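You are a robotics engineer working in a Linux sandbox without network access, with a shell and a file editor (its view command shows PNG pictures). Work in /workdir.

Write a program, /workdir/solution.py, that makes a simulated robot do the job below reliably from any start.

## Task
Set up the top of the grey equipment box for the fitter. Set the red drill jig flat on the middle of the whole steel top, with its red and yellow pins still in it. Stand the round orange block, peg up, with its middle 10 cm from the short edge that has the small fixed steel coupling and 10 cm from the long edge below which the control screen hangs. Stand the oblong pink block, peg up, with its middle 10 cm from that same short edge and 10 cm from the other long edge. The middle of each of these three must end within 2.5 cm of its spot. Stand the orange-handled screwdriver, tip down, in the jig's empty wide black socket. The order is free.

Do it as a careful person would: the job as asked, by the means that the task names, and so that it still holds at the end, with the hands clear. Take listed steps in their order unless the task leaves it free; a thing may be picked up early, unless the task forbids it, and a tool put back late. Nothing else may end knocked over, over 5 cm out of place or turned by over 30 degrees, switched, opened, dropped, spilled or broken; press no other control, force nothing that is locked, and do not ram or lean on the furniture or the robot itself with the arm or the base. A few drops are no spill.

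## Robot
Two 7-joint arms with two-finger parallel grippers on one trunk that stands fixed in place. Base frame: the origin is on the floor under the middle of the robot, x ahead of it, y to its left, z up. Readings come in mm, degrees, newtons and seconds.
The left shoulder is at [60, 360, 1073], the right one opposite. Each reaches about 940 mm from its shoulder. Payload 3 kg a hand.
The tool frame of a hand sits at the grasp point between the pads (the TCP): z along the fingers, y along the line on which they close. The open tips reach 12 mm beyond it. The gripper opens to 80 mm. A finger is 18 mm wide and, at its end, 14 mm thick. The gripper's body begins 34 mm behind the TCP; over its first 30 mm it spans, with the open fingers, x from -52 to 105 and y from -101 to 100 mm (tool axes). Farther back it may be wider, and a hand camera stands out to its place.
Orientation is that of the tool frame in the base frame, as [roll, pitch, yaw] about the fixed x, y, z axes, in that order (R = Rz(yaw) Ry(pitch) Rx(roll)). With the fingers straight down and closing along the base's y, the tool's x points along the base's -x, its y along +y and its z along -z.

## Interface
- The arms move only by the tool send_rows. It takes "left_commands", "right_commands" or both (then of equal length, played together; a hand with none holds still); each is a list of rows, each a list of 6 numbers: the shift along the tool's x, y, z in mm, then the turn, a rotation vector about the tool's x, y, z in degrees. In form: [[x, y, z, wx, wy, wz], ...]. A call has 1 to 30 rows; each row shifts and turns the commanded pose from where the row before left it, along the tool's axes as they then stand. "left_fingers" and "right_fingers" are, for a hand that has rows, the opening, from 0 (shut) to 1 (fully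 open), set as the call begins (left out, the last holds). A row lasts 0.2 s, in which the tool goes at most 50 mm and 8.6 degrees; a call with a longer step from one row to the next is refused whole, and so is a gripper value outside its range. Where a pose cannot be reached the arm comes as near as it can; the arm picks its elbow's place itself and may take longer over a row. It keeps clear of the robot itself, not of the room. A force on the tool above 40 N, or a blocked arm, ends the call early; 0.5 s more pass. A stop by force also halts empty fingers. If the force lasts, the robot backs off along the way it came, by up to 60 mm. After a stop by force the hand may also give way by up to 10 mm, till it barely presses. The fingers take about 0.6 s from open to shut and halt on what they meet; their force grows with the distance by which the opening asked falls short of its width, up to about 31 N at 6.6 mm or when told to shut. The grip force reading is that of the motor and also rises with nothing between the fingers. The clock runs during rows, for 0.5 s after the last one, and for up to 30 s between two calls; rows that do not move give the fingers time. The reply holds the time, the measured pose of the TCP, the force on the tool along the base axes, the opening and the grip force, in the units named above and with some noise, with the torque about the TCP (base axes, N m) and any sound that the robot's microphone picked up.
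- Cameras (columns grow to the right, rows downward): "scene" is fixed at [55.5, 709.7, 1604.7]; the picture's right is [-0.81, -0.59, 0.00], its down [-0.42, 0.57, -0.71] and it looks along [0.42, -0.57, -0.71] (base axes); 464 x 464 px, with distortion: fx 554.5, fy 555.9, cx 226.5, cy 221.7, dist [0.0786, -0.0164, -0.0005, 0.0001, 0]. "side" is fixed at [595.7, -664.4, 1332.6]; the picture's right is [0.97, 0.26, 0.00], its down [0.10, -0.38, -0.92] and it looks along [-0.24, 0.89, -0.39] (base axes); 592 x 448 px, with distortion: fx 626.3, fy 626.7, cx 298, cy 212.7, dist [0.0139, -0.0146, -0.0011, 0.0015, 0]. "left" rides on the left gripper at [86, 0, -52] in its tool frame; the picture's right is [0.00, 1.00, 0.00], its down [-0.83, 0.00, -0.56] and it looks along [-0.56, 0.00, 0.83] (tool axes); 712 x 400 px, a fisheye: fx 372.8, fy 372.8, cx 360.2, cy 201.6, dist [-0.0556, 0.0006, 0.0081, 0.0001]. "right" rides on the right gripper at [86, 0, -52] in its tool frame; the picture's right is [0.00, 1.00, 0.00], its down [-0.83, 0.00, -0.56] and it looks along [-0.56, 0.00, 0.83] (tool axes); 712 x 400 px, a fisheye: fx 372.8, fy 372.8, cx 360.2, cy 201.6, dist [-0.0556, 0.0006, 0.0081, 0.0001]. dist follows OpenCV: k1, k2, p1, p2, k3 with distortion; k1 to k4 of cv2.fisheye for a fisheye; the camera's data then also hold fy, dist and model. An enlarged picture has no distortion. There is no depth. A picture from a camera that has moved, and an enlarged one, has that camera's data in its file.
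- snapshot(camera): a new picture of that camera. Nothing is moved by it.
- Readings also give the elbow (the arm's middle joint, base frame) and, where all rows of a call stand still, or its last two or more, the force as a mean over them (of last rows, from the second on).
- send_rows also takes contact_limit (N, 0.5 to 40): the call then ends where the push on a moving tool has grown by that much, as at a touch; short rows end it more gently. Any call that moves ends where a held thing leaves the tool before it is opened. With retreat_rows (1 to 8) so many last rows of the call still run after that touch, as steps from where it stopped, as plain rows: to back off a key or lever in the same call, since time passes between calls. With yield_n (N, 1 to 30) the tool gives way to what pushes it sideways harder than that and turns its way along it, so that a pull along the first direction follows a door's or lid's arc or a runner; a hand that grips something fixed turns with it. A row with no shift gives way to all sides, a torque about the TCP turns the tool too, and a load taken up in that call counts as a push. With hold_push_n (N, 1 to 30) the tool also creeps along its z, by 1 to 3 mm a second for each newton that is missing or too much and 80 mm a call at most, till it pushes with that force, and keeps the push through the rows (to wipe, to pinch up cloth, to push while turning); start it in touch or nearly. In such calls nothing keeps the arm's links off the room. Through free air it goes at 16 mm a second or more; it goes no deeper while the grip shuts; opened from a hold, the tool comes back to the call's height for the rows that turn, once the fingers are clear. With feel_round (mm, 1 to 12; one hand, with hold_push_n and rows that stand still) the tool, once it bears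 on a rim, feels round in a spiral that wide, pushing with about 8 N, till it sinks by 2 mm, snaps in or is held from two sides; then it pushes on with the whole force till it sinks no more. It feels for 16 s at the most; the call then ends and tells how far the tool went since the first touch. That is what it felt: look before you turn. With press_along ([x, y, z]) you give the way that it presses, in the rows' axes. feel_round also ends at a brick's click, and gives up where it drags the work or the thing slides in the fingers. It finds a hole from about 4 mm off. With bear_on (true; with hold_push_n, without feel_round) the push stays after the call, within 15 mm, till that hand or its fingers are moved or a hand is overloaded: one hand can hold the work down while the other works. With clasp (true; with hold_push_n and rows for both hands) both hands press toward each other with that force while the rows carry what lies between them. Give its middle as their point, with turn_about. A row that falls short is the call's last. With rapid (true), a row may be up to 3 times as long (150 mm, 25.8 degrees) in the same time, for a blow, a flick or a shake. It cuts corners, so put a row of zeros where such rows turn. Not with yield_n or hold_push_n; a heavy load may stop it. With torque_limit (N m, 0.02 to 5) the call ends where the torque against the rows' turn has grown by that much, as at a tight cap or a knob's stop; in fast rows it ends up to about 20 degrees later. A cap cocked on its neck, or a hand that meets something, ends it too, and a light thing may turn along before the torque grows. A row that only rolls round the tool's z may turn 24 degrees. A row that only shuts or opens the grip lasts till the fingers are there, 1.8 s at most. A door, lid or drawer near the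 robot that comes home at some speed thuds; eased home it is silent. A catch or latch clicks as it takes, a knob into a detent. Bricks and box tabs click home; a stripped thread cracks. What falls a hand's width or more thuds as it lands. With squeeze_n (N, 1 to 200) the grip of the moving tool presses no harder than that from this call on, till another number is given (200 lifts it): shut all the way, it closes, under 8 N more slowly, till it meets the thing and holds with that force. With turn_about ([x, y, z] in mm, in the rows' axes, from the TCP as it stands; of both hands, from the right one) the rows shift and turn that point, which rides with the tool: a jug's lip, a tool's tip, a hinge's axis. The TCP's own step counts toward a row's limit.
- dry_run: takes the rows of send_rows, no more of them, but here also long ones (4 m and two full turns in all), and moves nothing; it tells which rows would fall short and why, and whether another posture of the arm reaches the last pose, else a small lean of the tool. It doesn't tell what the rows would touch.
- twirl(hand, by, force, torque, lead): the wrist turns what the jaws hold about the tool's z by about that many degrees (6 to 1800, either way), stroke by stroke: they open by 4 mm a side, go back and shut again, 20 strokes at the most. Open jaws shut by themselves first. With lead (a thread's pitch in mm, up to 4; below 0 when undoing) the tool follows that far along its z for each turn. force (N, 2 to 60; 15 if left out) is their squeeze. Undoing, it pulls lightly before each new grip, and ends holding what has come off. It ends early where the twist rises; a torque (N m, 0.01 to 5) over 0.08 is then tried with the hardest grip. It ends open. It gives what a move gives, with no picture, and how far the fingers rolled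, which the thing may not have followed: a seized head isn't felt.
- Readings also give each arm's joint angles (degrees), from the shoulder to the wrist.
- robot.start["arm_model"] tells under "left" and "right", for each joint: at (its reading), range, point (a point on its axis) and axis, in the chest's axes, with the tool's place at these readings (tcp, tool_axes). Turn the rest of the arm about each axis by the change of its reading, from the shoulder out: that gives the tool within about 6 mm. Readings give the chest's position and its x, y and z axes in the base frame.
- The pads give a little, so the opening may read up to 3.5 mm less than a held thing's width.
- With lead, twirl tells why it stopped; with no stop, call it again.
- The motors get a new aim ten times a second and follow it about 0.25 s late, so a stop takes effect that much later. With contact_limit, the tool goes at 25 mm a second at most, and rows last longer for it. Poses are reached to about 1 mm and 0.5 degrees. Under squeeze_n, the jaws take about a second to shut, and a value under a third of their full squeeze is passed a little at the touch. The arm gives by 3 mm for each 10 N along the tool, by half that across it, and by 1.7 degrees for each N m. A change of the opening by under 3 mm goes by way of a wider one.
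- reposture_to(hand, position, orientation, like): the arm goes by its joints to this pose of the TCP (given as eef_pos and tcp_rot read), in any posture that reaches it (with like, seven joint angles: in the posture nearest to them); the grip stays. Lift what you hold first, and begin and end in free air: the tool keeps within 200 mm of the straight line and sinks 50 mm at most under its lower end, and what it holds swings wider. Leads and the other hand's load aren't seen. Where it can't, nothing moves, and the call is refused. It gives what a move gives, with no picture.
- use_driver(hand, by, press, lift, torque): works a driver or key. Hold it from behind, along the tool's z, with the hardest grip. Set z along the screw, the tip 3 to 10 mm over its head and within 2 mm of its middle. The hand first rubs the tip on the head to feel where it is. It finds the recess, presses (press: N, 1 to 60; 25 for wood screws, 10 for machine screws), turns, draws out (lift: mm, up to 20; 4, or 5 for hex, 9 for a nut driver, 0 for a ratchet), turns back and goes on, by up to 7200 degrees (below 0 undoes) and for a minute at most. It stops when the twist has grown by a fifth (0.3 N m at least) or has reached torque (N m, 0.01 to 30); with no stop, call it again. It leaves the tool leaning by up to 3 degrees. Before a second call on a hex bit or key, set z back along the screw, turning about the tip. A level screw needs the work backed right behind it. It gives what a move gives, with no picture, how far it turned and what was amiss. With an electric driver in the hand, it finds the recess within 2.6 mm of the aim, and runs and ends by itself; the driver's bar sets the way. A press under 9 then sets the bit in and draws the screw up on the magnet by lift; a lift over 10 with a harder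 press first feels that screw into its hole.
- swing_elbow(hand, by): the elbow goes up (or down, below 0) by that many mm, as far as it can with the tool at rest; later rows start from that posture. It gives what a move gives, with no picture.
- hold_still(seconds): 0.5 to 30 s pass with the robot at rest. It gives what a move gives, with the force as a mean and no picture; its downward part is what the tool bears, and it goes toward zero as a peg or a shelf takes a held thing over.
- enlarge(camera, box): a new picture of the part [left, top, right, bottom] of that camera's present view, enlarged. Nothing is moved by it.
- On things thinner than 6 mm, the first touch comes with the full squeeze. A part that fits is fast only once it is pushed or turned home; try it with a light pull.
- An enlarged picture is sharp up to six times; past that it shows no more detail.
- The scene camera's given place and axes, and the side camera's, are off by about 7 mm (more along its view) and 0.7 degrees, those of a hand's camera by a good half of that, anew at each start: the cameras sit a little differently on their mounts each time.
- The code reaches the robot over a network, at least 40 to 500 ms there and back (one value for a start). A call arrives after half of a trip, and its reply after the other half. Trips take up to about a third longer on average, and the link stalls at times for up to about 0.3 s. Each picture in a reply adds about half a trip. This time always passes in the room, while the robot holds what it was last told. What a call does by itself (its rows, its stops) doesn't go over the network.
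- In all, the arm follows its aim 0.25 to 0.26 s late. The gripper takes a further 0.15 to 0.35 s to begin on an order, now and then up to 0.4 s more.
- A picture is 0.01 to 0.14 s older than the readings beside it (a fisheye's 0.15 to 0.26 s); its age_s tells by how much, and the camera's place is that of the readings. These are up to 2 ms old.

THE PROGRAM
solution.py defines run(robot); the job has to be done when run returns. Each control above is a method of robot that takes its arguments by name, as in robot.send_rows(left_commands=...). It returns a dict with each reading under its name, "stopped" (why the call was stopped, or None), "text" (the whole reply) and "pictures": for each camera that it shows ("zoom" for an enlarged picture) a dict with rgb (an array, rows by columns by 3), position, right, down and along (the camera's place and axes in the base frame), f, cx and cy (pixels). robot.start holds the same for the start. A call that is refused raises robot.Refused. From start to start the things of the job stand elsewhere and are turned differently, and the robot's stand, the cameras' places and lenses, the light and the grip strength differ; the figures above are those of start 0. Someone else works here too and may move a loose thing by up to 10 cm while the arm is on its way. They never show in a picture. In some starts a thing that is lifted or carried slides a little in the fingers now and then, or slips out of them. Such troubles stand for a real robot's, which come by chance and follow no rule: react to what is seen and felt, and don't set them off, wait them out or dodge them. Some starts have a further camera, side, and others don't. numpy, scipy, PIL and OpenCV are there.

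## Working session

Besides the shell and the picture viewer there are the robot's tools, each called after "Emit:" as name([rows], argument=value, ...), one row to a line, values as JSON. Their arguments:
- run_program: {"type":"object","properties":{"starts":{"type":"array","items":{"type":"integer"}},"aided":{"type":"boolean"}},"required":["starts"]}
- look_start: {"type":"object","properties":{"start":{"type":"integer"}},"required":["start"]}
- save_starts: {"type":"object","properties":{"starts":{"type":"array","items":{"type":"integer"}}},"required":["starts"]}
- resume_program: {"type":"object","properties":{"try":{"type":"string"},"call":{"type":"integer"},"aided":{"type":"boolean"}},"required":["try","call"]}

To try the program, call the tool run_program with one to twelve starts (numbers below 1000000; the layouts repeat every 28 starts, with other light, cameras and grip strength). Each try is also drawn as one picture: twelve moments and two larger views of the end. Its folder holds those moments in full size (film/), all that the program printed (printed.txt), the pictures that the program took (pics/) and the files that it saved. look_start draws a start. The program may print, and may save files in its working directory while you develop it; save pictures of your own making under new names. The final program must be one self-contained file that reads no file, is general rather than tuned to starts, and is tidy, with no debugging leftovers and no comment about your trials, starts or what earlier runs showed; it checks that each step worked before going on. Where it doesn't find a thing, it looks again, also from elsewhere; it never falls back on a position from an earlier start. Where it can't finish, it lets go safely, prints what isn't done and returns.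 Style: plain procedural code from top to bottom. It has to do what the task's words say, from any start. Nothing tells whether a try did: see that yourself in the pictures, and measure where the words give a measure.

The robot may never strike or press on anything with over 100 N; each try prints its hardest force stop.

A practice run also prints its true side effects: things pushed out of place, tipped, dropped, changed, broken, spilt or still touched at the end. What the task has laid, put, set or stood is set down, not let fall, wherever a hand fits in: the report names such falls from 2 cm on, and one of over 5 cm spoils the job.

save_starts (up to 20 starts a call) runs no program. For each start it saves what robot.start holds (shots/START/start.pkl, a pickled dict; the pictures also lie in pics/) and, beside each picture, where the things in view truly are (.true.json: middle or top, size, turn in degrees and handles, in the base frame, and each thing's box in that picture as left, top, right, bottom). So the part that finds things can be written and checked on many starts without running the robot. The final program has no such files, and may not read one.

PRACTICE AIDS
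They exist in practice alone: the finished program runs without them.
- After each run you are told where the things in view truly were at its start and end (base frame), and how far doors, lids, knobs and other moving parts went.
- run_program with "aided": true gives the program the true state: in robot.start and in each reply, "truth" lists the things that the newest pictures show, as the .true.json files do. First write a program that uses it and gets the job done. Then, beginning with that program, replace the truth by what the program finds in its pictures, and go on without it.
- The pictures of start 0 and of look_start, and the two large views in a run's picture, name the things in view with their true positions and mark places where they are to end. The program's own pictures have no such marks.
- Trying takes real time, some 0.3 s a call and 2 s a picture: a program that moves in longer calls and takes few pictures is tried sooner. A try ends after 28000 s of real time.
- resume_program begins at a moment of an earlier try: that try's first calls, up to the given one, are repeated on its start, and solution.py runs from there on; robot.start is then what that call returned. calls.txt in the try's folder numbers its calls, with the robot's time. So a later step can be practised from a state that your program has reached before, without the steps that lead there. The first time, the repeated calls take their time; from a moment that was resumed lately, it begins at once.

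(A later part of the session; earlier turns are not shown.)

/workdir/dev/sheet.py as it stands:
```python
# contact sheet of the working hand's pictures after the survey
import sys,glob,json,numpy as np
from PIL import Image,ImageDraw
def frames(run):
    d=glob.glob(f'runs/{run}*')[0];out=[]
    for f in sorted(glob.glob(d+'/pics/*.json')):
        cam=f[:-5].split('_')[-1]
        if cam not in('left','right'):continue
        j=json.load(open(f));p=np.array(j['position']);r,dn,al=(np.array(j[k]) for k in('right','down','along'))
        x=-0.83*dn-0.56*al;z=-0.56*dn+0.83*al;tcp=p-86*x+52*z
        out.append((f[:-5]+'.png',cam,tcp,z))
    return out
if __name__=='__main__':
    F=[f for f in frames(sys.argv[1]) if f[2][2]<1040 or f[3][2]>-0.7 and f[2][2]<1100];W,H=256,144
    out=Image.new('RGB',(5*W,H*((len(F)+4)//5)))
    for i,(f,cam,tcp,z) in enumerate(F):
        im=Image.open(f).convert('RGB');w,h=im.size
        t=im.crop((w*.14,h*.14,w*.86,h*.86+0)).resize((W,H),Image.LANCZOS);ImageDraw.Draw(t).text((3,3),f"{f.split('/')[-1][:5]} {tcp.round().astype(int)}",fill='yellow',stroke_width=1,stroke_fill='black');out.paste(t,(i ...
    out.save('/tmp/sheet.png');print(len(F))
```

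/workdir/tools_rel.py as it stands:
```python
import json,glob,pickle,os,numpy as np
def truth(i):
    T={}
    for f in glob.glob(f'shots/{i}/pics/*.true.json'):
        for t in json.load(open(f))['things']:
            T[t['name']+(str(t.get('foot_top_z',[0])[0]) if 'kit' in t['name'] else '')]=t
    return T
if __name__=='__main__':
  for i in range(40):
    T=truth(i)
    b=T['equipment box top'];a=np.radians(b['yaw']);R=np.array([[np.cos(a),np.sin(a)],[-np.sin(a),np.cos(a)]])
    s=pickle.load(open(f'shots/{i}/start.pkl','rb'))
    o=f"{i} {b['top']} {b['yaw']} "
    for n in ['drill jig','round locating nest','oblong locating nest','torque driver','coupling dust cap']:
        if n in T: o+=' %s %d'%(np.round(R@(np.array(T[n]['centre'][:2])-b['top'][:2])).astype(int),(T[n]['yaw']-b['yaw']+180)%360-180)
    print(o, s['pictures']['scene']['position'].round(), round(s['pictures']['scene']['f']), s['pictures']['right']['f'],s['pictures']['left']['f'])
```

Emit:
run_program(starts=[393,394,397,400,405,406,408,409,410,412,415,417])

```text
start 393: the program ran to its end; ended at 317 s after 191 calls; force stops 0; side effects: none; picture: runs/042_start393/film.png
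truly, at the start (base frame, mm): drill jig middle [664.0, 393.0, 887.0], turned 0.0 degrees; equipment box top top [554.0, 293.0, 866.0], turned 0.0 degrees; round locating nest middle [380.0, 613.0, 907.0], turned 0.0 degrees; oblong locating nest middle [719.0, 618.0, 907.0], turned 1.0 degrees; torque driver middle [404.0, 343.0, 879.0], turned 0.0 degrees; jig's bush socket top [664.0, 458.0, 867.0], turned 0.0 degrees; coupling dust cap middle [550.0, 38.0, 909.0], turned 0.0 degrees; sealed kit pack middle [545.0, 608.0, 906.0], turned 1.0 degrees; red locating pin middle [664.0, 328.0, 919.0], turned 0.0 degrees; sealed kit pack middle [543.0, 608.0, 879.0], turned 0.0 degrees; emergency stop button middle [687.0, -24.0, 749.0], slid to 0.0 (shut 0.0, open 6.0); yellow locating pin middle [664.0, 393.0, 911.0], turned 0.0 degrees; pendant power switch middle [311.0, 403.0, 795.0], turned to 90.0 degrees (shut 0.0, open 90.0)
truly, at the end (base frame, mm): drill jig middle [554.0, 344.0, 887.0], turned 0.0 degrees; equipment box top top [554.0, 293.0, 866.0], turned 0.0 degrees; round locating nest middle [428.0, 100.0, 907.0], turned 0.0 degrees; oblong locating nest middle [680.0, 98.0, 907.0], turned 2.0 degrees; torque driver middle [555.0, 411.0, 951.0], turned -39.0 degrees; jig's bush socket top [555.0, 409.0, 867.0], turned 0.0 degrees; sealed kit pack middle [545.0, 608.0, 906.0], turned 1.0 degrees; sealed kit pack middle [543.0, 608.0, 879.0], turned 0.0 degrees
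truly, parts that move: emergency stop button slides from 0 (shut) to 6 (open) mm: 0 at the start, 0 to 0 on the way, 0 at the end; pendant power switch turns from 0 (shut) to 90 (open) degrees: 90 at the start, 90 to 90 on the way, 90 at the end; pendant stop button slides from 0 (shut) to 5 (open) mm: 0 at the start, 0 to 0 on the way, 0 at the end; equipment box isolator turns from 0 (shut) to 90 (open) degrees: 90 at the start, 90 to 90 on the way, 90 at the end; antenna turns from 0 (shut) to 180 (open) degrees: 0 at the start, 0 to 0 on the way, 0 at the end; blue reset button slides from 0 (shut) to 3 (open) mm: -0 at the start, -0 to -0 on the way, -0 at the end; equipment box door turns from 0 (shut) to 110 (open) degrees: 0 at the start, 0 to 0 on the way, 0 at the end
Done: all four things are in their places.

start 394: the program ran to its end; ended at 340 s after 169 calls; force stops 0; side effects: none; picture: runs/042_start394/film.png
truly, at the start (base frame, mm): drill jig middle [664.0, 77.0, 887.0], turned 0.0 degrees; equipment box top top [554.0, -23.0, 866.0], turned 0.0 degrees; round locating nest middle [380.0, 297.0, 907.0], turned 0.0 degrees; oblong locating nest middle [719.0, 302.0, 907.0], turned 1.0 degrees; torque driver middle [404.0, 27.0, 879.0], turned 0.0 degrees; jig's bush socket top [664.0, 142.0, 867.0], turned 0.0 degrees; coupling dust cap middle [550.0, -278.0, 909.0], turned 0.0 degrees; red locating pin middle [664.0, 12.0, 919.0], turned 0.0 degrees; sealed kit pack middle [545.0, 292.0, 906.0], turned 1.0 degrees; yellow locating pin middle [664.0, 77.0, 911.0], turned 0.0 degrees; sealed kit pack middle [543.0, 292.0, 879.0], turned 0.0 degrees; pendant stop button middle [311.0, -93.0, 803.0], slid to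 0.0 (shut 0.0, open 5.0); pendant power switch middle [311.0, 87.0, 795.0], turned to 90.0 degrees (shut 0.0, open 90.0)
truly, at the end (base frame, mm): drill jig middle [554.0, 29.0, 887.0], turned 0.0 degrees; equipment box top top [554.0, -23.0, 866.0], turned 0.0 degrees; round locating nest middle [429.0, -214.0, 907.0], turned 0.0 degrees; oblong locating nest middle [678.0, -215.0, 907.0], turned 91.0 degrees; torque driver middle [550.0, 92.0, 951.0], turned -39.0 degrees; jig's bush socket top [554.0, 94.0, 867.0], turned 0.0 degrees; coupling dust cap middle [550.0, -278.0, 909.0], turned 0.0 degrees; sealed kit pack middle [545.0, 292.0, 906.0], turned 1.0 degrees; sealed kit pack middle [543.0, 292.0, 879.0], turned 0.0 degrees
truly, parts that move: pendant stop button slides from 0 (shut) to 5 (open) mm: 0 at the start, 0 to 0 on the way, 0 at the end; pendant power switch turns from 0 (shut) to 90 (open) degrees: 90 at the start, 90 to 90 on the way, 90 at the end; emergency stop button slides from 0 (shut) to 6 (open) mm: 0 at the start, 0 to 0 on the way, 0 at the end; equipment box isolator turns from 0 (shut) to 90 (open) degrees: 90 at the start, 90 to 90 on the way, 90 at the end; equipment box door turns from 0 (shut) to 110 (open) degrees: 0 at the start, 0 to 0 on the way, 0 at the end; antenna turns from 0 (shut) to 180 (open) degrees: 0 at the start, 0 to 0 on the way, 0 at the end; blue reset button slides from 0 (shut) to 3 (open) mm: -0 at the start, -0 to -0 on the way, -0 at the end
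Done: all four things are in their places.

start 397: the program ran to its end; ended at 339 s after 227 calls; force stops 0; side effects: none; picture: runs/042_start397/film.png
truly, at the start (base frame, mm): drill jig middle [728.0, 140.0, 887.0], turned 0.0 degrees; equipment box top top [618.0, 40.0, 866.0], turned 0.0 degrees; round locating nest middle [444.0, 360.0, 907.0], turned 0.0 degrees; oblong locating nest middle [783.0, 365.0, 907.0], turned 1.0 degrees; torque driver middle [468.0, 90.0, 879.0], turned 0.0 degrees; jig's bush socket top [728.0, 205.0, 867.0], turned 0.0 degrees; coupling dust cap middle [614.0, -215.0, 909.0], turned 0.0 degrees; sealed kit pack middle [609.0, 355.0, 906.0], turned 1.0 degrees; sealed kit pack middle [607.0, 355.0, 879.0], turned 0.0 degrees; pendant power switch middle [375.0, 150.0, 795.0], turned to 90.0 degrees (shut 0.0, open 90.0); yellow locating pin middle [728.0, 140.0, 911.0], turned 0.0 degrees; red locating pin middle [728.0, 75.0, 919.0], turned 0.0 degrees
truly, at the end (base frame, mm): drill jig middle [619.0, 89.0, 887.0], turned 1.0 degrees; equipment box top top [618.0, 40.0, 866.0], turned 0.0 degrees; round locating nest middle [491.0, -153.0, 907.0], turned 0.0 degrees; oblong locating nest middle [744.0, -153.0, 907.0], turned -29.0 degrees; torque driver middle [619.0, 152.0, 951.0], turned 61.0 degrees; jig's bush socket top [618.0, 154.0, 867.0], turned 1.0 degrees; coupling dust cap middle [614.0, -215.0, 909.0], turned 0.0 degrees; sealed kit pack middle [609.0, 355.0, 906.0], turned 1.0 degrees
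truly, parts that move: pendant power switch turns from 0 (shut) to 90 (open) degrees: 90 at the start, 90 to 90 on the way, 90 at the end; pendant stop button slides from 0 (shut) to 5 (open) mm: 0 at the start, 0 to 0 on the way, 0 at the end; equipment box isolator turns from 0 (shut) to 90 (open) degrees: 90 at the start, 90 to 90 on the way, 90 at the end; antenna turns from 0 (shut) to 180 (open) degrees: 0 at the start, 0 to 0 on the way, 0 at the end; emergency stop button slides from 0 (shut) to 6 (open) mm: 0 at the start, 0 to 0 on the way, 0 at the end; blue reset button slides from 0 (shut) to 3 (open) mm: -0 at the start, -0 to -0 on the way, -0 at the end; equipment box door turns from 0 (shut) to 110 (open) degrees: 0 at the start, 0 to 0 on the way, 0 at the end
Done: all four things are in their places.

start 400: the program ran to its end; ended at 340 s after 216 calls; force stops 0; side effects: none; picture: runs/042_start400/film.png
truly, at the start (base frame, mm): drill jig middle [714.0, 297.0, 887.0], turned 0.0 degrees; equipment box top top [604.0, 197.0, 866.0], turned 0.0 degrees; round locating nest middle [430.0, 517.0, 907.0], turned 0.0 degrees; oblong locating nest middle [769.0, 522.0, 907.0], turned 1.0 degrees; torque driver middle [454.0, 247.0, 879.0], turned 0.0 degrees; jig's bush socket top [714.0, 362.0, 867.0], turned 0.0 degrees; coupling dust cap middle [600.0, -58.0, 909.0], turned 0.0 degrees; sealed kit pack middle [595.0, 512.0, 906.0], turned 1.0 degrees; sealed kit pack middle [593.0, 512.0, 879.0], turned 0.0 degrees; red locating pin middle [714.0, 232.0, 919.0], turned 0.0 degrees; yellow locating pin middle [714.0, 297.0, 911.0], turned 0.0 degrees; pendant stop button middle [361.0, 127.0, 803.0], slid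 to 0.0 (shut 0.0, open 5.0); pendant power switch middle [361.0, 307.0, 795.0], turned to 90.0 degrees (shut 0.0, open 90.0)
truly, at the end (base frame, mm): drill jig middle [603.0, 245.0, 887.0], turned 0.0 degrees; equipment box top top [604.0, 197.0, 866.0], turned 0.0 degrees; round locating nest middle [479.0, 0.0, 907.0], turned -1.0 degrees; oblong locating nest middle [731.0, 0.0, 907.0], turned 1.0 degrees; torque driver middle [604.0, 305.0, 951.0], turned 0.0 degrees; jig's bush socket top [603.0, 310.0, 867.0], turned 0.0 degrees; sealed kit pack middle [595.0, 512.0, 906.0], turned 1.0 degrees; sealed kit pack middle [593.0, 512.0, 879.0], turned 0.0 degrees
truly, parts that move: pendant stop button slides from 0 (shut) to 5 (open) mm: 0 at the start, 0 to 0 on the way, 0 at the end; pendant power switch turns from 0 (shut) to 90 (open) degrees: 90 at the start, 90 to 90 on the way, 90 at the end; equipment box isolator turns from 0 (shut) to 90 (open) degrees: 90 at the start, 90 to 90 on the way, 90 at the end; emergency stop button slides from 0 (shut) to 6 (open) mm: 0 at the start, 0 to 0 on the way, 0 at the end; antenna turns from 0 (shut) to 180 (open) degrees: 0 at the start, 0 to 0 on the way, 0 at the end; blue reset button slides from 0 (shut) to 3 (open) mm: -0 at the start, -0 to -0 on the way, -0 at the end; equipment box door turns from 0 (shut) to 110 (open) degrees: 0 at the start, 0 to 0 on the way, 0 at the end
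Done: all four things are in their places.

start 405: the program ran to its end; ended at 320 s after 200 calls; force stops 0; side effects: none; picture: runs/042_start405/film.png
truly, at the start (base frame, mm): drill jig middle [664.0, 186.0, 887.0], turned 0.0 degrees; equipment box top top [554.0, 86.0, 866.0], turned 0.0 degrees; round locating nest middle [380.0, 406.0, 907.0], turned 0.0 degrees; oblong locating nest middle [719.0, 411.0, 907.0], turned 1.0 degrees; torque driver middle [404.0, 136.0, 879.0], turned 0.0 degrees; jig's bush socket top [664.0, 251.0, 867.0], turned 0.0 degrees; sealed kit pack middle [545.0, 401.0, 906.0], turned 1.0 degrees; sealed kit pack middle [543.0, 401.0, 879.0], turned 0.0 degrees; coupling dust cap middle [550.0, -169.0, 909.0], turned 0.0 degrees; yellow locating pin middle [664.0, 186.0, 911.0], turned 0.0 degrees; red locating pin middle [664.0, 121.0, 919.0], turned 0.0 degrees; pendant power switch middle [311.0, 196.0, 795.0], turned to 90.0 degrees (shut 0.0, open 90.0); pendant stop button middle [311.0, 16.0, 803.0], slid to 0.0 (shut 0.0, open 5.0)
truly, at the end (base frame, mm): drill jig middle [554.0, 135.0, 887.0], turned 1.0 degrees; equipment box top top [554.0, 86.0, 866.0], turned 0.0 degrees; round locating nest middle [430.0, -108.0, 907.0], turned 0.0 degrees; oblong locating nest middle [680.0, -108.0, 907.0], turned 1.0 degrees; torque driver middle [555.0, 201.0, 951.0], turned 80.0 degrees; jig's bush socket top [553.0, 200.0, 867.0], turned 1.0 degrees; sealed kit pack middle [545.0, 401.0, 906.0], turned 1.0 degrees; coupling dust cap middle [550.0, -169.0, 909.0], turned 0.0 degrees; sealed kit pack middle [543.0, 401.0, 879.0], turned 0.0 degrees
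truly, parts that move: pendant power switch turns from 0 (shut) to 90 (open) degrees: 90 at the start, 90 to 90 on the way, 90 at the end; pendant stop button slides from 0 (shut) to 5 (open) mm: 0 at the start, 0 to 0 on the way, 0 at the end; antenna turns from 0 (shut) to 180 (open) degrees: 0 at the start, 0 to 0 on the way, 0 at the end; emergency stop button slides from 0 (shut) to 6 (open) mm: 0 at the start, 0 to 0 on the way, 0 at the end; blue reset button slides from 0 (shut) to 3 (open) mm: -0 at the start, -0 to -0 on the way, -0 at the end; equipment box isolator turns from 0 (shut) to 90 (open) degrees: 90 at the start, 90 to 90 on the way, 90 at the end; equipment box door turns from 0 (shut) to 110 (open) degrees: 0 at the start, 0 to 0 on the way, 0 at the end
Done: all four things are in their places.

start 406: the program ran to its end; ended at 346 s after 219 calls; force stops 0; side effects: none; picture: runs/042_start406/film.png
truly, at the start (base frame, mm): drill jig middle [649.0, 140.0, 887.0], turned 0.0 degrees; equipment box top top [539.0, 40.0, 866.0], turned 0.0 degrees; round locating nest middle [365.0, 360.0, 907.0], turned 0.0 degrees; oblong locating nest middle [704.0, 365.0, 907.0], turned 1.0 degrees; torque driver middle [389.0, 90.0, 879.0], turned 0.0 degrees; jig's bush socket top [649.0, 205.0, 867.0], turned 0.0 degrees; sealed kit pack middle [530.0, 355.0, 906.0], turned 1.0 degrees; sealed kit pack middle [528.0, 355.0, 879.0], turned 0.0 degrees; coupling dust cap middle [535.0, -215.0, 909.0], turned 0.0 degrees; red locating pin middle [649.0, 75.0, 919.0], turned 0.0 degrees; yellow locating pin middle [649.0, 140.0, 911.0], turned 0.0 degrees
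truly, at the end (base frame, mm): drill jig middle [541.0, 90.0, 887.0], turned -1.0 degrees; equipment box top top [539.0, 40.0, 866.0], turned 0.0 degrees; round locating nest middle [415.0, -157.0, 907.0], turned -2.0 degrees; oblong locating nest middle [665.0, -156.0, 907.0], turned 1.0 degrees; torque driver middle [546.0, 151.0, 951.0], turned 40.0 degrees; jig's bush socket top [542.0, 155.0, 867.0], turned -1.0 degrees; coupling dust cap middle [535.0, -215.0, 909.0], turned 0.0 degrees; sealed kit pack middle [530.0, 355.0, 906.0], turned 1.0 degrees; sealed kit pack middle [528.0, 355.0, 879.0], turned 0.0 degrees
truly, parts that move: pendant power switch turns from 0 (shut) to 90 (open) degrees: 90 at the start, 90 to 90 on the way, 90 at the end; pendant stop button slides from 0 (shut) to 5 (open) mm: 0 at the start, 0 to 0 on the way, 0 at the end; equipment box isolator turns from 0 (shut) to 90 (open) degrees: 90 at the start, 90 to 90 on the way, 90 at the end; equipment box door turns from 0 (shut) to 110 (open) degrees: 0 at the start, 0 to 0 on the way, 0 at the end; antenna turns from 0 (shut) to 180 (open) degrees: 0 at the start, 0 to 0 on the way, 0 at the end; emergency stop button slides from 0 (shut) to 6 (open) mm: -0 at the start, -0 to -0 on the way, 0 at the end; blue reset button slides from 0 (shut) to 3 (open) mm: -0 at the start, -0 to -0 on the way, -0 at the end
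Done: all four things are in their places.

start 408: the program ran to its end; ended at 294 s after 184 calls; force stops 0; side effects: none; picture: runs/042_start408/film.png
truly, at the start (base frame, mm): drill jig middle [714.0, 276.0, 887.0], turned 0.0 degrees; equipment box top top [604.0, 176.0, 866.0], turned 0.0 degrees; round locating nest middle [430.0, 496.0, 907.0], turned 0.0 degrees; oblong locating nest middle [769.0, 501.0, 907.0], turned 1.0 degrees; torque driver middle [454.0, 226.0, 879.0], turned 0.0 degrees; jig's bush socket top [714.0, 341.0, 867.0], turned 0.0 degrees; coupling dust cap middle [600.0, -79.0, 909.0], turned 0.0 degrees; red locating pin middle [714.0, 211.0, 919.0], turned 0.0 degrees; sealed kit pack middle [595.0, 491.0, 906.0], turned 1.0 degrees; pendant power switch middle [361.0, 286.0, 795.0], turned to 90.0 degrees (shut 0.0, open 90.0); sealed kit pack middle [593.0, 491.0, 879.0], turned 0.0 degrees; yellow locating pin middle [714.0, 276.0, 911.0], turned 0.0 degrees; pendant stop button middle [361.0, 106.0, 803.0], slid to 0.0 (shut 0.0, open 5.0)
truly, at the end (base frame, mm): drill jig middle [605.0, 228.0, 887.0], turned 0.0 degrees; equipment box top top [604.0, 176.0, 866.0], turned 0.0 degrees; round locating nest middle [483.0, -16.0, 907.0], turned -1.0 degrees; oblong locating nest middle [729.0, -15.0, 907.0], turned 1.0 degrees; torque driver middle [604.0, 286.0, 951.0], turned 0.0 degrees; jig's bush socket top [605.0, 293.0, 867.0], turned 0.0 degrees; sealed kit pack middle [595.0, 491.0, 906.0], turned 1.0 degrees; sealed kit pack middle [593.0, 491.0, 879.0], turned 0.0 degrees
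truly, parts that move: pendant power switch turns from 0 (shut) to 90 (open) degrees: 90 at the start, 90 to 90 on the way, 90 at the end; pendant stop button slides from 0 (shut) to 5 (open) mm: 0 at the start, 0 to 0 on the way, 0 at the end; equipment box isolator turns from 0 (shut) to 90 (open) degrees: 90 at the start, 90 to 90 on the way, 90 at the end; antenna turns from 0 (shut) to 180 (open) degrees: 0 at the start, 0 to 0 on the way, 0 at the end; emergency stop button slides from 0 (shut) to 6 (open) mm: 0 at the start, 0 to 0 on the way, 0 at the end; blue reset button slides from 0 (shut) to 3 (open) mm: -0 at the start, -0 to -0 on the way, -0 at the end; equipment box door turns from 0 (shut) to 110 (open) degrees: 0 at the start, 0 to 0 on the way, 0 at the end
Done: all four things are in their places.

start 409: the program ran to its end; ended at 381 s after 199 calls; force stops 0; side effects: none; picture: runs/042_start409/film.png
truly, at the start (base frame, mm): drill jig middle [714.0, -17.0, 887.0], turned 0.0 degrees; equipment box top top [604.0, -117.0, 866.0], turned 0.0 degrees; round locating nest middle [430.0, 203.0, 907.0], turned 0.0 degrees; oblong locating nest middle [769.0, 208.0, 907.0], turned 1.0 degrees; torque driver middle [454.0, -67.0, 879.0], turned 0.0 degrees; jig's bush socket top [714.0, 48.0, 867.0], turned 0.0 degrees; sealed kit pack middle [595.0, 198.0, 906.0], turned 1.0 degrees; coupling dust cap middle [600.0, -372.0, 909.0], turned 0.0 degrees; sealed kit pack middle [593.0, 198.0, 879.0], turned 0.0 degrees; red locating pin middle [714.0, -82.0, 919.0], turned 0.0 degrees; yellow locating pin middle [714.0, -17.0, 911.0], turned 0.0 degrees
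truly, at the end (base frame, mm): drill jig middle [603.0, -63.0, 887.0], turned 0.0 degrees; equipment box top top [604.0, -117.0, 866.0], turned 0.0 degrees; round locating nest middle [478.0, -308.0, 907.0], turned 0.0 degrees; oblong locating nest middle [729.0, -309.0, 907.0], turned 1.0 degrees; torque driver middle [603.0, 4.0, 951.0], turned 0.0 degrees; jig's bush socket top [604.0, 2.0, 867.0], turned 0.0 degrees; coupling dust cap middle [600.0, -372.0, 909.0], turned 0.0 degrees; sealed kit pack middle [595.0, 198.0, 906.0], turned 1.0 degrees
truly, parts that move: pendant power switch turns from 0 (shut) to 90 (open) degrees: 90 at the start, 90 to 90 on the way, 90 at the end; pendant stop button slides from 0 (shut) to 5 (open) mm: 0 at the start, 0 to 0 on the way, 0 at the end; antenna turns from 0 (shut) to 180 (open) degrees: 0 at the start, 0 to 0 on the way, 0 at the end; equipment box isolator turns from 0 (shut) to 90 (open) degrees: 90 at the start, 90 to 90 on the way, 90 at the end; equipment box door turns from 0 (shut) to 110 (open) degrees: 0 at the start, 0 to 0 on the way, 0 at the end
Done: all four things are in their places.

start 410: the program ran to its end; ended at 373 s after 191 calls; force stops 0; side effects: none; picture: runs/042_start410/film.png
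truly, at the start (base frame, mm): drill jig middle [799.0, 140.0, 887.0], turned 0.0 degrees; equipment box top top [689.0, 40.0, 866.0], turned 0.0 degrees; round locating nest middle [515.0, 360.0, 907.0], turned 0.0 degrees; oblong locating nest middle [854.0, 365.0, 907.0], turned 1.0 degrees; torque driver middle [539.0, 90.0, 879.0], turned 0.0 degrees; jig's bush socket top [799.0, 205.0, 867.0], turned 0.0 degrees; coupling dust cap middle [685.0, -215.0, 909.0], turned 0.0 degrees; sealed kit pack middle [680.0, 355.0, 906.0], turned 1.0 degrees; sealed kit pack middle [678.0, 355.0, 879.0], turned 0.0 degrees; red locating pin middle [799.0, 75.0, 919.0], turned 0.0 degrees; yellow locating pin middle [799.0, 140.0, 911.0], turned 0.0 degrees; pendant stop button middle [446.0, -30.0, 803.0], slid to 0.0 (shut 0.0, open 5.0)
truly, at the end (base frame, mm): drill jig middle [692.0, 88.0, 887.0], turned 0.0 degrees; equipment box top top [689.0, 40.0, 866.0], turned 0.0 degrees; round locating nest middle [565.0, -156.0, 907.0], turned 0.0 degrees; oblong locating nest middle [814.0, -155.0, 907.0], turned -29.0 degrees; torque driver middle [692.0, 152.0, 951.0], turned 0.0 degrees; jig's bush socket top [692.0, 153.0, 867.0], turned 0.0 degrees
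truly, parts that move: pendant stop button slides from 0 (shut) to 5 (open) mm: 0 at the start, 0 to 0 on the way, 0 at the end; pendant power switch turns from 0 (shut) to 90 (open) degrees: 90 at the start, 90 to 90 on the way, 90 at the end; antenna turns from 0 (shut) to 180 (open) degrees: 0 at the start, 0 to 0 on the way, 0 at the end; emergency stop button slides from 0 (shut) to 6 (open) mm: 0 at the start, 0 to 0 on the way, 0 at the end; equipment box isolator turns from 0 (shut) to 90 (open) degrees: 90 at the start, 90 to 90 on the way, 90 at the end; equipment box door turns from 0 (shut) to 110 (open) degrees: 0 at the start, 0 to 0 on the way, 0 at the end
Done: all four things are in their places.

start 412: the program ran to its end; ended at 337 s after 202 calls; force stops 0; side effects: none; picture: runs/042_start412/film.png
truly, at the start (base frame, mm): drill jig middle [821.0, 140.0, 887.0], turned 0.0 degrees; equipment box top top [711.0, 40.0, 866.0], turned 0.0 degrees; round locating nest middle [537.0, 360.0, 907.0], turned 0.0 degrees; oblong locating nest middle [876.0, 365.0, 907.0], turned 1.0 degrees; torque driver middle [561.0, 90.0, 879.0], turned 0.0 degrees; jig's bush socket top [821.0, 205.0, 867.0], turned 0.0 degrees; coupling dust cap middle [707.0, -215.0, 909.0], turned 0.0 degrees; red locating pin middle [821.0, 75.0, 919.0], turned 0.0 degrees; sealed kit pack middle [702.0, 355.0, 906.0], turned 1.0 degrees; sealed kit pack middle [700.0, 355.0, 879.0], turned 0.0 degrees; yellow locating pin middle [821.0, 140.0, 911.0], turned 0.0 degrees; pendant power switch middle [468.0, 150.0, 795.0], turned to 90.0 degrees (shut 0.0, open 90.0); pendant stop button middle [468.0, -30.0, 803.0], slid to 0.0 (shut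 0.0, open 5.0)
truly, at the end (base frame, mm): drill jig middle [710.0, 92.0, 887.0], turned -1.0 degrees; equipment box top top [711.0, 40.0, 866.0], turned 0.0 degrees; round locating nest middle [586.0, -155.0, 907.0], turned 0.0 degrees; oblong locating nest middle [837.0, -151.0, 907.0], turned 1.0 degrees; torque driver middle [712.0, 155.0, 951.0], turned 0.0 degrees; jig's bush socket top [711.0, 157.0, 867.0], turned -1.0 degrees
truly, parts that move: pendant power switch turns from 0 (shut) to 90 (open) degrees: 90 at the start, 90 to 90 on the way, 90 at the end; pendant stop button slides from 0 (shut) to 5 (open) mm: 0 at the start, 0 to 0 on the way, 0 at the end; antenna turns from 0 (shut) to 180 (open) degrees: 0 at the start, 0 to 0 on the way, 0 at the end; emergency stop button slides from 0 (shut) to 6 (open) mm: 0 at the start, 0 to 0 on the way, 0 at the end
Done: all four things are in their places.

start 415: the program ran to its end; ended at 437 s after 272 calls; force stops 0; side effects: kit pack was pushed out of place; picture: runs/042_start415/film.png
truly, at the start (base frame, mm): drill jig middle [862.0, 140.0, 887.0], turned 0.0 degrees; equipment box top top [752.0, 40.0, 866.0], turned 0.0 degrees; round locating nest middle [578.0, 360.0, 907.0], turned 0.0 degrees; oblong locating nest middle [917.0, 365.0, 907.0], turned 1.0 degrees; torque driver middle [602.0, 90.0, 879.0], turned 0.0 degrees; jig's bush socket top [862.0, 205.0, 867.0], turned 0.0 degrees; sealed kit pack middle [743.0, 355.0, 906.0], turned 1.0 degrees; sealed kit pack middle [741.0, 355.0, 879.0], turned 0.0 degrees; coupling dust cap middle [748.0, -215.0, 909.0], turned 0.0 degrees; pendant stop button middle [509.0, -30.0, 803.0], slid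 to 0.0 (shut 0.0, open 5.0); yellow locating pin middle [862.0, 140.0, 911.0], turned 0.0 degrees
truly, at the end (base frame, mm): drill jig middle [754.0, 92.0, 887.0], turned 0.0 degrees; equipment box top top [752.0, 40.0, 866.0], turned 0.0 degrees; round locating nest middle [628.0, -153.0, 907.0], turned 0.0 degrees; oblong locating nest middle [878.0, -151.0, 907.0], turned -1.0 degrees; torque driver middle [754.0, 156.0, 951.0], turned 0.0 degrees; jig's bush socket top [754.0, 157.0, 867.0], turned 0.0 degrees; sealed kit pack middle [557.0, 346.0, 887.0], turned -47.0 degrees
truly, parts that move: pendant stop button slides from 0 (shut) to 5 (open) mm: 0 at the start, 0 to 0 on the way, 0 at the end; pendant power switch turns from 0 (shut) to 90 (open) degrees: 90 at the start, 90 to 90 on the way, 90 at the end; equipment box isolator turns from 0 (shut) to 90 (open) degrees: 90 at the start, 90 to 90 on the way, 90 at the end; antenna turns from 0 (shut) to 180 (open) degrees: 0 at the start, 0 to 0 on the way, 0 at the end; emergency stop button slides from 0 (shut) to 6 (open) mm: 0 at the start, 0 to 0 on the way, 0 at the end; equipment box door turns from 0 (shut) to 110 (open) degrees: 0 at the start, 0 to 0 on the way, 0 at the end
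Done: all four things are in their places.

start 417: the program ran to its end; ended at 351 s after 225 calls; force stops 0; side effects: none; picture: runs/042_start417/film.png
truly, at the start (base frame, mm): drill jig middle [617.0, 140.0, 887.0], turned 0.0 degrees; equipment box top top [507.0, 40.0, 866.0], turned 0.0 degrees; round locating nest middle [333.0, 360.0, 907.0], turned 0.0 degrees; oblong locating nest middle [672.0, 365.0, 907.0], turned 1.0 degrees; torque driver middle [357.0, 90.0, 879.0], turned 0.0 degrees; jig's bush socket top [617.0, 205.0, 867.0], turned 0.0 degrees; sealed kit pack middle [498.0, 355.0, 906.0], turned 1.0 degrees; sealed kit pack middle [496.0, 355.0, 879.0], turned 0.0 degrees; red locating pin middle [617.0, 75.0, 919.0], turned 0.0 degrees; yellow locating pin middle [617.0, 140.0, 911.0], turned 0.0 degrees; coupling dust cap middle [503.0, -215.0, 909.0], turned 0.0 degrees
truly, at the end (base frame, mm): drill jig middle [510.0, 92.0, 887.0], turned -7.0 degrees; equipment box top top [507.0, 40.0, 866.0], turned 0.0 degrees; round locating nest middle [382.0, -154.0, 907.0], turned 0.0 degrees; oblong locating nest middle [632.0, -152.0, 907.0], turned 1.0 degrees; torque driver middle [519.0, 156.0, 951.0], turned -40.0 degrees; jig's bush socket top [518.0, 156.0, 867.0], turned -7.0 degrees; coupling dust cap middle [503.0, -215.0, 909.0], turned 0.0 degrees; sealed kit pack middle [498.0, 355.0, 906.0], turned 1.0 degrees; sealed kit pack middle [496.0, 355.0, 879.0], turned 0.0 degrees
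truly, parts that move: pendant power switch turns from 0 (shut) to 90 (open) degrees: 90 at the start, 90 to 90 on the way, 90 at the end; pendant stop button slides from 0 (shut) to 5 (open) mm: 0 at the start, 0 to 0 on the way, 0 at the end; equipment box isolator turns from 0 (shut) to 90 (open) degrees: 90 at the start, 90 to 90 on the way, 90 at the end; equipment box door turns from 0 (shut) to 110 (open) degrees: 0 at the start, 0 to 0 on the way, 0 at the end; emergency stop button slides from 0 (shut) to 6 (open) mm: 0 at the start, 0 to 0 on the way, 0 at the end; antenna turns from 0 (shut) to 180 (open) degrees: 0 at the start, 0 to 0 on the way, 0 at the end; blue reset button slides from 0 (shut) to 3 (open) mm: -0 at the start, -0 to -0 on the way, -0 at the end
Done: all four things are in their places.
```

View /workdir/runs/042_start415/film.png

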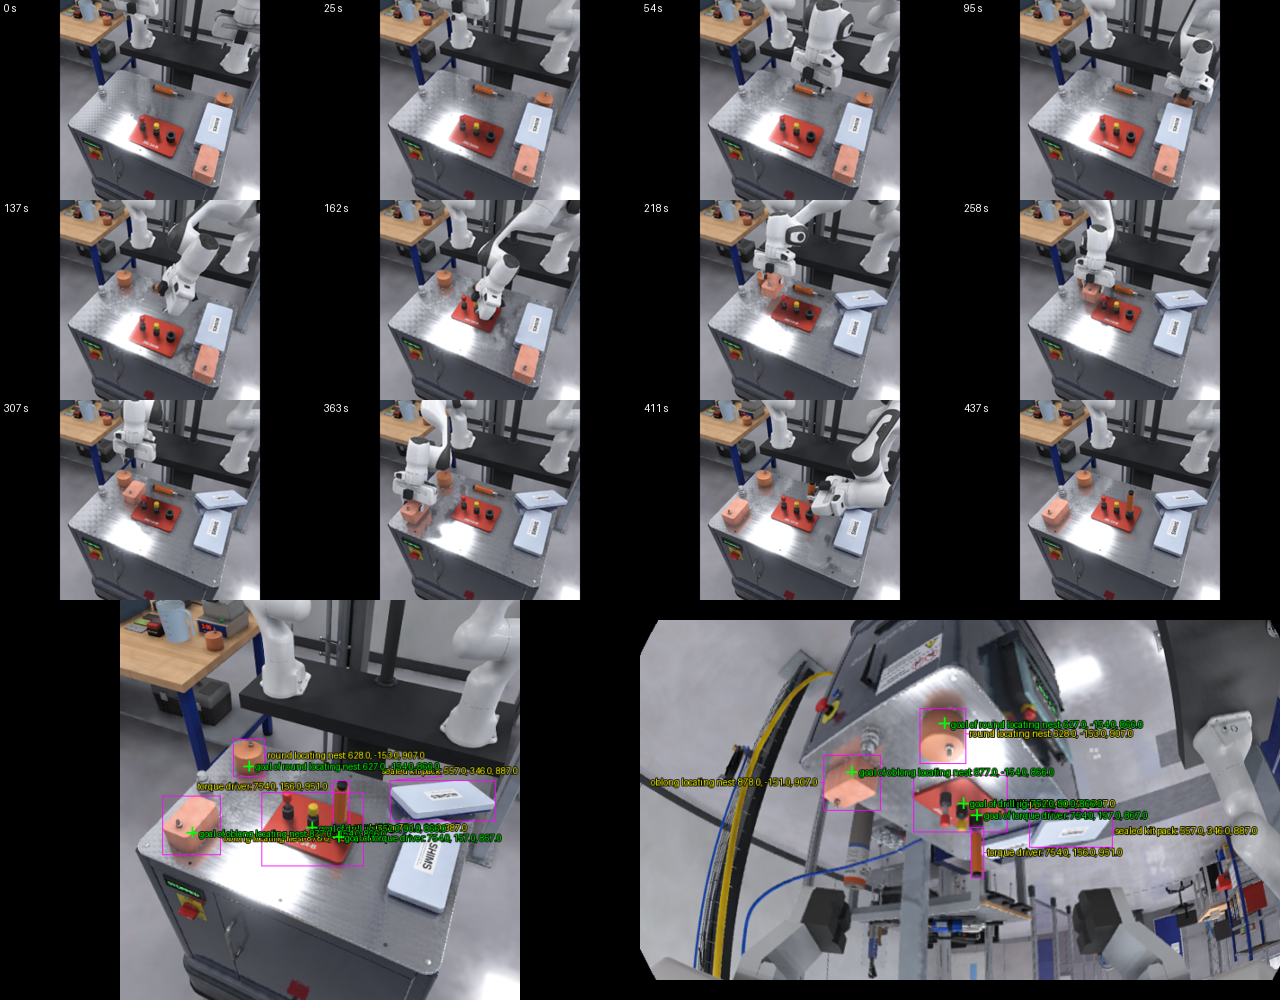

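```bash
cd /workdir; export OMP_NUM_THREADS=1 OPENBLAS_NUM_THREADS=1; python dev/sheet.py 042_start415; awk '{printf "%s:%s:%s  ", $1,$2,substr($4,1,4)} NR%10==0{print ""}' runs/042_start415/calls.txt; echo; cat dev/replay.py; ls runs/042_start415/pics/*.png | xargs -n1 basename | tr '\n' ' '
```

```text
25
1:3.2:repo  2:6.9:repo  3:8.0:hold  4:8.2:snap  5:8.4:snap  6:8.6:snap  7:9.0:snap  8:24.6:repo  9:25.7:hold  10:25.8:snap  
11:27.8:repo  12:28.9:hold  13:29.1:snap  14:30.8:repo  15:31.9:hold  16:32.1:snap  17:33.8:repo  18:34.9:hold  19:35.0:snap  20:38.7:repo  
21:42.3:repo  22:43.5:hold  23:43.6:snap  24:47.7:repo  25:48.8:hold  26:49.0:snap  27:52.7:repo  28:53.9:hold  29:54.0:snap  30:56.9:repo  
31:58.0:hold  32:58.2:snap  33:83.1:repo  34:84.3:send  35:85.5:hold  36:85.6:snap  37:85.8:snap  38:86.9:send  39:87.7:send  40:89.7:send  
41:90.6:send  42:91.4:send  43:92.2:send  44:95.3:send  45:97.1:send  46:98.2:hold  47:98.3:snap  48:99.5:send  49:120.4:send  50:123.9:send  
51:126.2:send  52:127.4:send  53:128.8:send  54:129.7:send  55:130.8:hold  56:130.9:snap  57:131.2:snap  58:133.4:send  59:136.5:repo  60:137.9:send  
61:139.0:hold  62:139.1:snap  63:139.4:snap  64:140.4:send  65:141.3:send  66:142.1:send  67:144.6:send  68:145.4:send  69:148.6:send  70:150.6:send  
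71:151.7:hold  72:151.8:snap  73:153.0:send  74:158.7:send  75:161.8:send  76:163.0:send  77:164.4:send  78:165.5:send  79:166.6:hold  80:166.7:snap  
81:166.9:snap  82:172.3:send  83:174.7:repo  84:176.1:send  85:177.2:hold  86:177.4:snap  87:177.6:snap  88:178.6:send  89:179.5:send  90:180.3:send  
91:182.4:send  92:183.2:send  93:184.1:send  94:184.9:send  95:188.1:send  96:189.7:send  97:190.8:hold  98:190.9:snap  99:194.2:send  100:217.5:send  
101:223.6:send  102:224.8:send  103:226.3:send  104:227.1:send  105:228.2:hold  106:228.4:snap  107:228.6:snap  108:231.5:send  109:235.5:repo  110:238.9:repo  
111:240.1:send  112:241.2:hold  113:241.4:snap  114:241.6:snap  115:243.3:send  116:244.1:send  117:245.0:send  118:247.2:send  119:248.0:send  120:248.9:send  
121:249.7:send  122:252.9:send  123:254.7:send  124:255.8:hold  125:255.9:snap  126:257.5:send  127:259.0:send  128:259.8:send  129:261.0:send  130:262.0:send  
131:263.4:send  132:264.3:send  133:265.4:hold  134:265.5:snap  135:265.8:snap  136:269.0:send  137:274.1:repo  138:275.3:send  139:276.5:hold  140:276.6:snap  
141:276.8:snap  142:278.2:send  143:279.1:send  144:279.9:send  145:281.7:send  146:282.6:send  147:283.4:send  148:284.2:send  149:287.6:send  150:289.4:send  
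151:290.5:hold  152:290.6:snap  153:291.8:send  154:292.7:send  155:293.6:send  156:294.7:send  157:295.9:send  158:297.3:send  159:298.2:send  160:299.3:hold  
161:299.4:snap  162:299.7:snap  163:302.1:send  164:307.1:repo  165:308.3:send  166:309.5:hold  167:309.6:snap  168:309.8:snap  169:311.5:send  170:312.4:send  
171:313.2:send  172:315.2:send  173:316.1:send  174:316.9:send  175:317.7:send  176:321.0:send  177:322.7:send  178:323.9:hold  179:324.0:snap  180:325.5:send  
181:326.4:send  182:327.3:send  183:328.6:send  184:329.8:send  185:331.3:send  186:332.1:send  187:333.2:hold  188:333.4:snap  189:333.6:snap  190:336.3:send  
191:337.4:hold  192:337.6:snap  193:337.8:snap  194:339.3:send  195:340.2:send  196:341.0:send  197:343.0:send  198:343.9:send  199:344.7:send  200:345.5:send  
201:348.8:send  202:350.5:send  203:351.6:hold  204:351.8:snap  205:353.3:send  206:362.5:send  207:365.6:send  208:366.8:send  209:368.2:send  210:369.1:send  
211:370.2:hold  212:370.4:snap  213:370.6:snap  214:374.8:send  215:377.9:repo  216:380.2:repo  217:381.6:send  218:382.7:hold  219:382.9:snap  220:383.1:snap  
221:384.2:send  222:385.0:send  223:385.8:send  224:389.3:send  225:390.1:send  226:393.3:send  227:395.1:send  228:396.2:hold  229:396.3:snap  230:396.5:enla  
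231:396.8:snap  232:397.0:enla  233:397.2:snap  234:397.4:snap  235:397.6:enla  236:403.4:send  237:404.5:hold  238:404.6:snap  239:404.8:enla  240:405.1:snap  
241:405.3:enla  242:405.5:snap  243:405.7:snap  244:405.9:enla  245:409.9:send  246:411.0:hold  247:411.1:snap  248:411.4:enla  249:411.6:snap  250:411.8:enla  
251:412.0:snap  252:412.2:snap  253:412.5:enla  254:414.9:send  255:415.7:send  256:416.6:send  257:420.6:send  258:421.4:send  259:424.0:send  260:425.1:send  
261:427.5:send  262:428.9:send  263:430.9:send  264:433.0:repo  265:434.2:hold  266:434.3:snap  267:434.5:snap  268:434.8:snap  269:435.0:snap  270:436.9:hold  
271:437.0:snap  272:437.3:snap  
# replay the looks of a clean run from its pictures alone (joints by IK)
exec(open('dev/lib.py').read())
import json
from PIL import Image
def fr(c):return np.r_[np.c_[c['right'],c['down'],c['along'],c['position']],[[0,0,0,1]]]
def looks(run,W,st):
    d=glob.glob(f'runs/{run}*')[0]
    W0=dict(W,reading=st);off={h:np.linalg.inv(fr(st['pictures'][h]))@tool_pose(W0,h) for h in HANDS}
    groups=[];last=-9
    for f in sorted(glob.glob(d+'/pics/*.json')):
        n=int(f.split('/')[-1][:3]);cam=f[:-5].split('_')[-1];p=json.load(open(f));p['rgb']=np.array(Image.open(f[:-5]+'.png').convert('RGB'))
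        if n-last>1:groups.append([])
        last=n;groups[-1].append((n,cam,p))
    r=dict(st)
    for g in groups:
        for n,cam,p in g:
            if cam in HANDS:
                T=fr(p)@off[cam];r[cam+'_eef_pos']=T[:3,3];r[cam+'_tcp_rot']=Rotation.from_matrix(T[:3,:3]).as_euler('xyz',degrees=True)
                r[cam+'_joint angles']=inverse(W['arms'][cam],T[None])[0][0]
        W['reading']=dict(r);V=[]
        for n,cam,p in g:
            if cam=='zoom':V[-1]=make_view(W,V[-1]['camera'],p)
            else:V.append(make_view(W,cam,p))
        yield g[0][0],V
000_left.png 000_right.png 000_scene.png 000_side.png 005_scene.png 006_right.png 007_left.png 008_side.png 012_right.png 015_right.png 019_right.png 022_right.png 027_left.png 031_left.png 035_left.png 038_left.png 043_left.png 044_right.png 056_left.png 067_left.png 068_right.png 074_left.png 075_right.png 085_left.png 095_left.png 096_right.png 102_left.png 103_right.png 115_left.png 125_left.png 126_right.png 133_left.png 134_right.png 146_right.png 156_left.png 157_right.png 163_left.png 164_right.png 176_right.png 185_left.png 186_right.png 192_left.png 193_right.png 205_right.png 214_left.png 215_right.png 218_left.png 219_right.png 231_right.png 240_left.png 241_right.png 248_left.png 249_right.png 258_scene.png 259_zoom.png 260_right.png 261_zoom.png 262_left.png 263_side.png 264_zoom.png 267_scene.png 268_zoom.png 269_right.png 270_zoom.png 271_left.png 272_side.png 273_zoom.png 276_scene.png 277_zoom.png 278_right.png 279_zoom.png 280_left.png 281_side.png 282_zoom.png 296_scene.png 297_right.png 298_left.png 299_side.png 301_left.png 302_right.png 
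```

View /tmp/sheet.png

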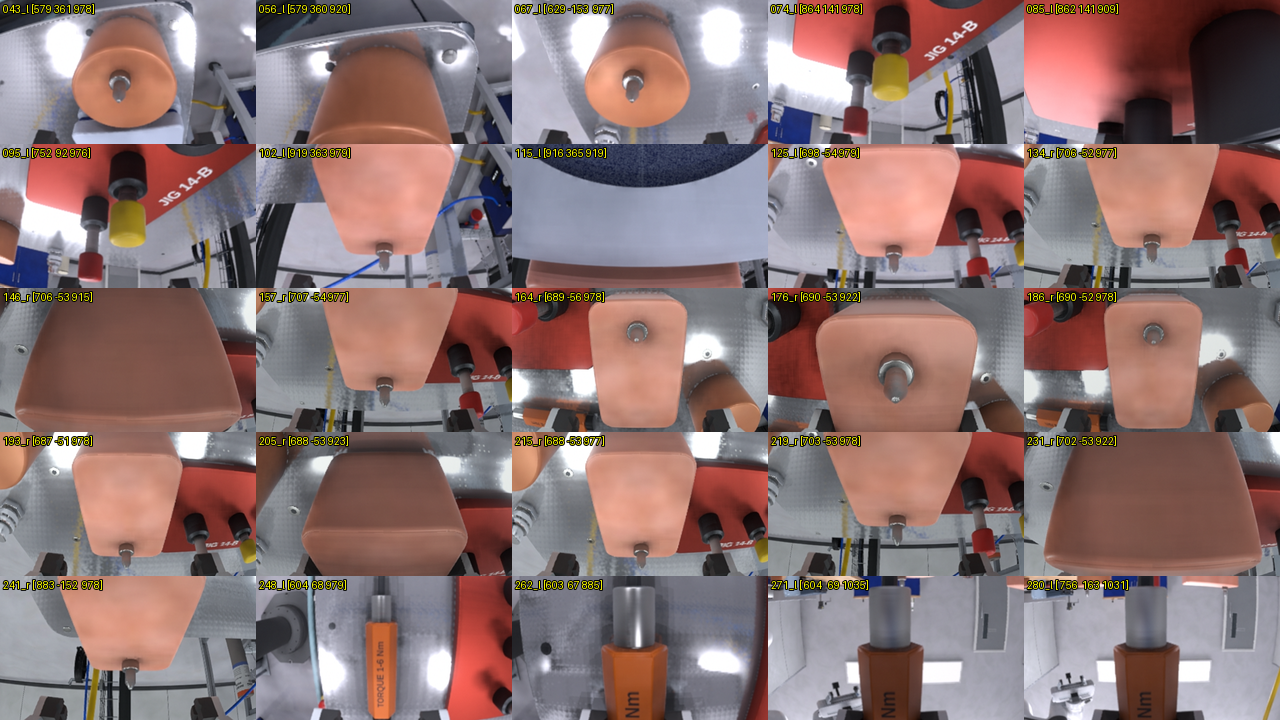

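```bash
cd /workdir; cat > dev/probe.py <<'E'
def run(robot):
    s = robot.start
    print(s.get("stopped"))
    for h in ("left","right"):
        print(h, *[s.get(h+k) for k in ("_eef_pos", "_tcp_rot", "_ft_force", "_torque", "_width", "_gripper_force")])
    for c in ("scene","side","left","right"):
        try: robot.snapshot(camera=c)
        except robot.Refused: pass
E
cp dev/probe.py solution.py; cat dev/lib.py
```

```text
import pickle,sys,time,glob,os
for f in sorted(glob.glob('/workdir/src/*.py')): exec(compile(open(f).read(),f,'exec'))
np.set_printoptions(precision=2,suppress=True,linewidth=170)
sys.path.insert(0,'/workdir')
from tools_rel import truth
NM={'drill jig':'jig','round locating nest':'round','oblong locating nest':'oblong','torque driver':'driver','sealed kit pack':'packs'}
def true_poses(T):
    P={}
    for t in T:
        if t['name'] in NM:
            n=NM[t['name']];P[n]=frame([*t['centre'][:2],866.],[0,0,t['yaw']])
            if n=='driver':P[n]=P[n]@frame([0,-25.2,13])
    top=P['jig']@frame([-110,-50,0])
    return P,top
def blank(st):
    return dict(reading=st,arms={h:read_arm(st,h) for h in HANDS},mounts={c:np.zeros(6) for c in MOUNT_DOUBT},height=866.,poses={},unsure=set(),**{"pad shifts":{h:np.eye(4) for h in HANDS},"failed grasps":[],"holding":None})
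def load(s):
    P=pickle.load(open(f'/workdir/data/v{s}.pkl','rb'));st=pickle.load(open(f'/workdir/shots/{s}/start.pkl','rb'));W=blank(st)
    lines=[l for l in open(f'/workdir/runs/006_start{s}/printed.txt') if l.startswith(('left','right'))]
    import re
    qs={h:[np.array(re.findall(r'\[(.*?)\]',l)[2].split(),float) for l in lines if l.startswith(h)] for h in HANDS}
    views=[];k={h:0 for h in HANDS}
    for i,p in enumerate(P):
        r=dict(st)
        if i>=4:
            for h in HANDS:
                if p['cam']==h:k[h]+=1
                q=qs[h][k[h] if p['cam']==h else 0];T=forward(W['arms'][h],q[None])[0][0]
                if p['cam']==h:
                    fr=lambda c:np.r_[np.c_[c['right'],c['down'],c['along'],c['position']],[[0,0,0,1]]]
                    W['reading']=st;T=fr(p['pic'])@np.linalg.inv(fr(st['pictures'][h]))@tool_pose(W,h)
                r[h+'_joint angles']=q;r[h+'_eef_pos']=T[:3,3];r[h+'_tcp_rot']=Rotation.from_matrix(T[:3,:3]).as_euler('xyz',degrees=True)
        W['reading']=r;views.append(make_view(W,p['cam'],p['pic']))
    return (views,W,*true_poses(P[0]['read']['truth']))
def loadstart(s):
    st=pickle.load(open(f'/workdir/shots/{s}/start.pkl','rb'));W=blank(st)
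    return ([make_view(W,c,p) for c,p in st['pictures'].items()],W,*true_poses(truth(s).values()))
def draw(W,v,poses,k=1.5,block=True):
    im=v['image'].copy()
    if block: im[v['blocked']<9e3]*=[.7,1,.7]
    im=cv2.resize(im.astype(np.uint8),None,fx=k,fy=k,interpolation=cv2.INTER_CUBIC)
    for n in poses:
        for e in find_edges(W,v,poses,n,2):
            p=(project(W,v,e[:3])+.5)*k-.5
            cv2.circle(im,tuple(int(x) for x in p),1,(0,255,0) if e[8]>.2 and abs(e[6])<1.2+1/e[7] else (0,0,255),-1)
    if 'top' in W:
        o=outline(450,688,40);o=np.vstack([np.linspace(a,b,max(2,int(np.linalg.norm(a-b)/15))) for a,b in zip(o,np.roll(o,1,0))])
        for p in (project(W,v,placed(W['top'],np.insert(o,2,0,axis=1)))+.5)*k-.5:cv2.circle(im,tuple(int(x) for x in p),1,(255,0,255),-1)
    return im
def sheet(ims,path,cols=2):
    h=max(i.shape[0] for i in ims);w=max(i.shape[1] for i in ims)
    ims=[np.pad(i,((0,h-i.shape[0]),(0,w-i.shape[1]),(0,0))) for i in ims]
    while len(ims)%cols:ims.append(ims[0]*0)
    cv2.imwrite(path,np.vstack([np.hstack(ims[i:i+cols]) for i in range(0,len(ims),cols)])[...,::-1])
def err(a,b,sym=360):
    d=(a-b)[:3,3];y=(azimuth(a[:3,1])-azimuth(b[:3,1])+sym/2)%sym-sym/2
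    return f'{np.linalg.norm(d[:2]):.1f}/{y:.1f}'
```

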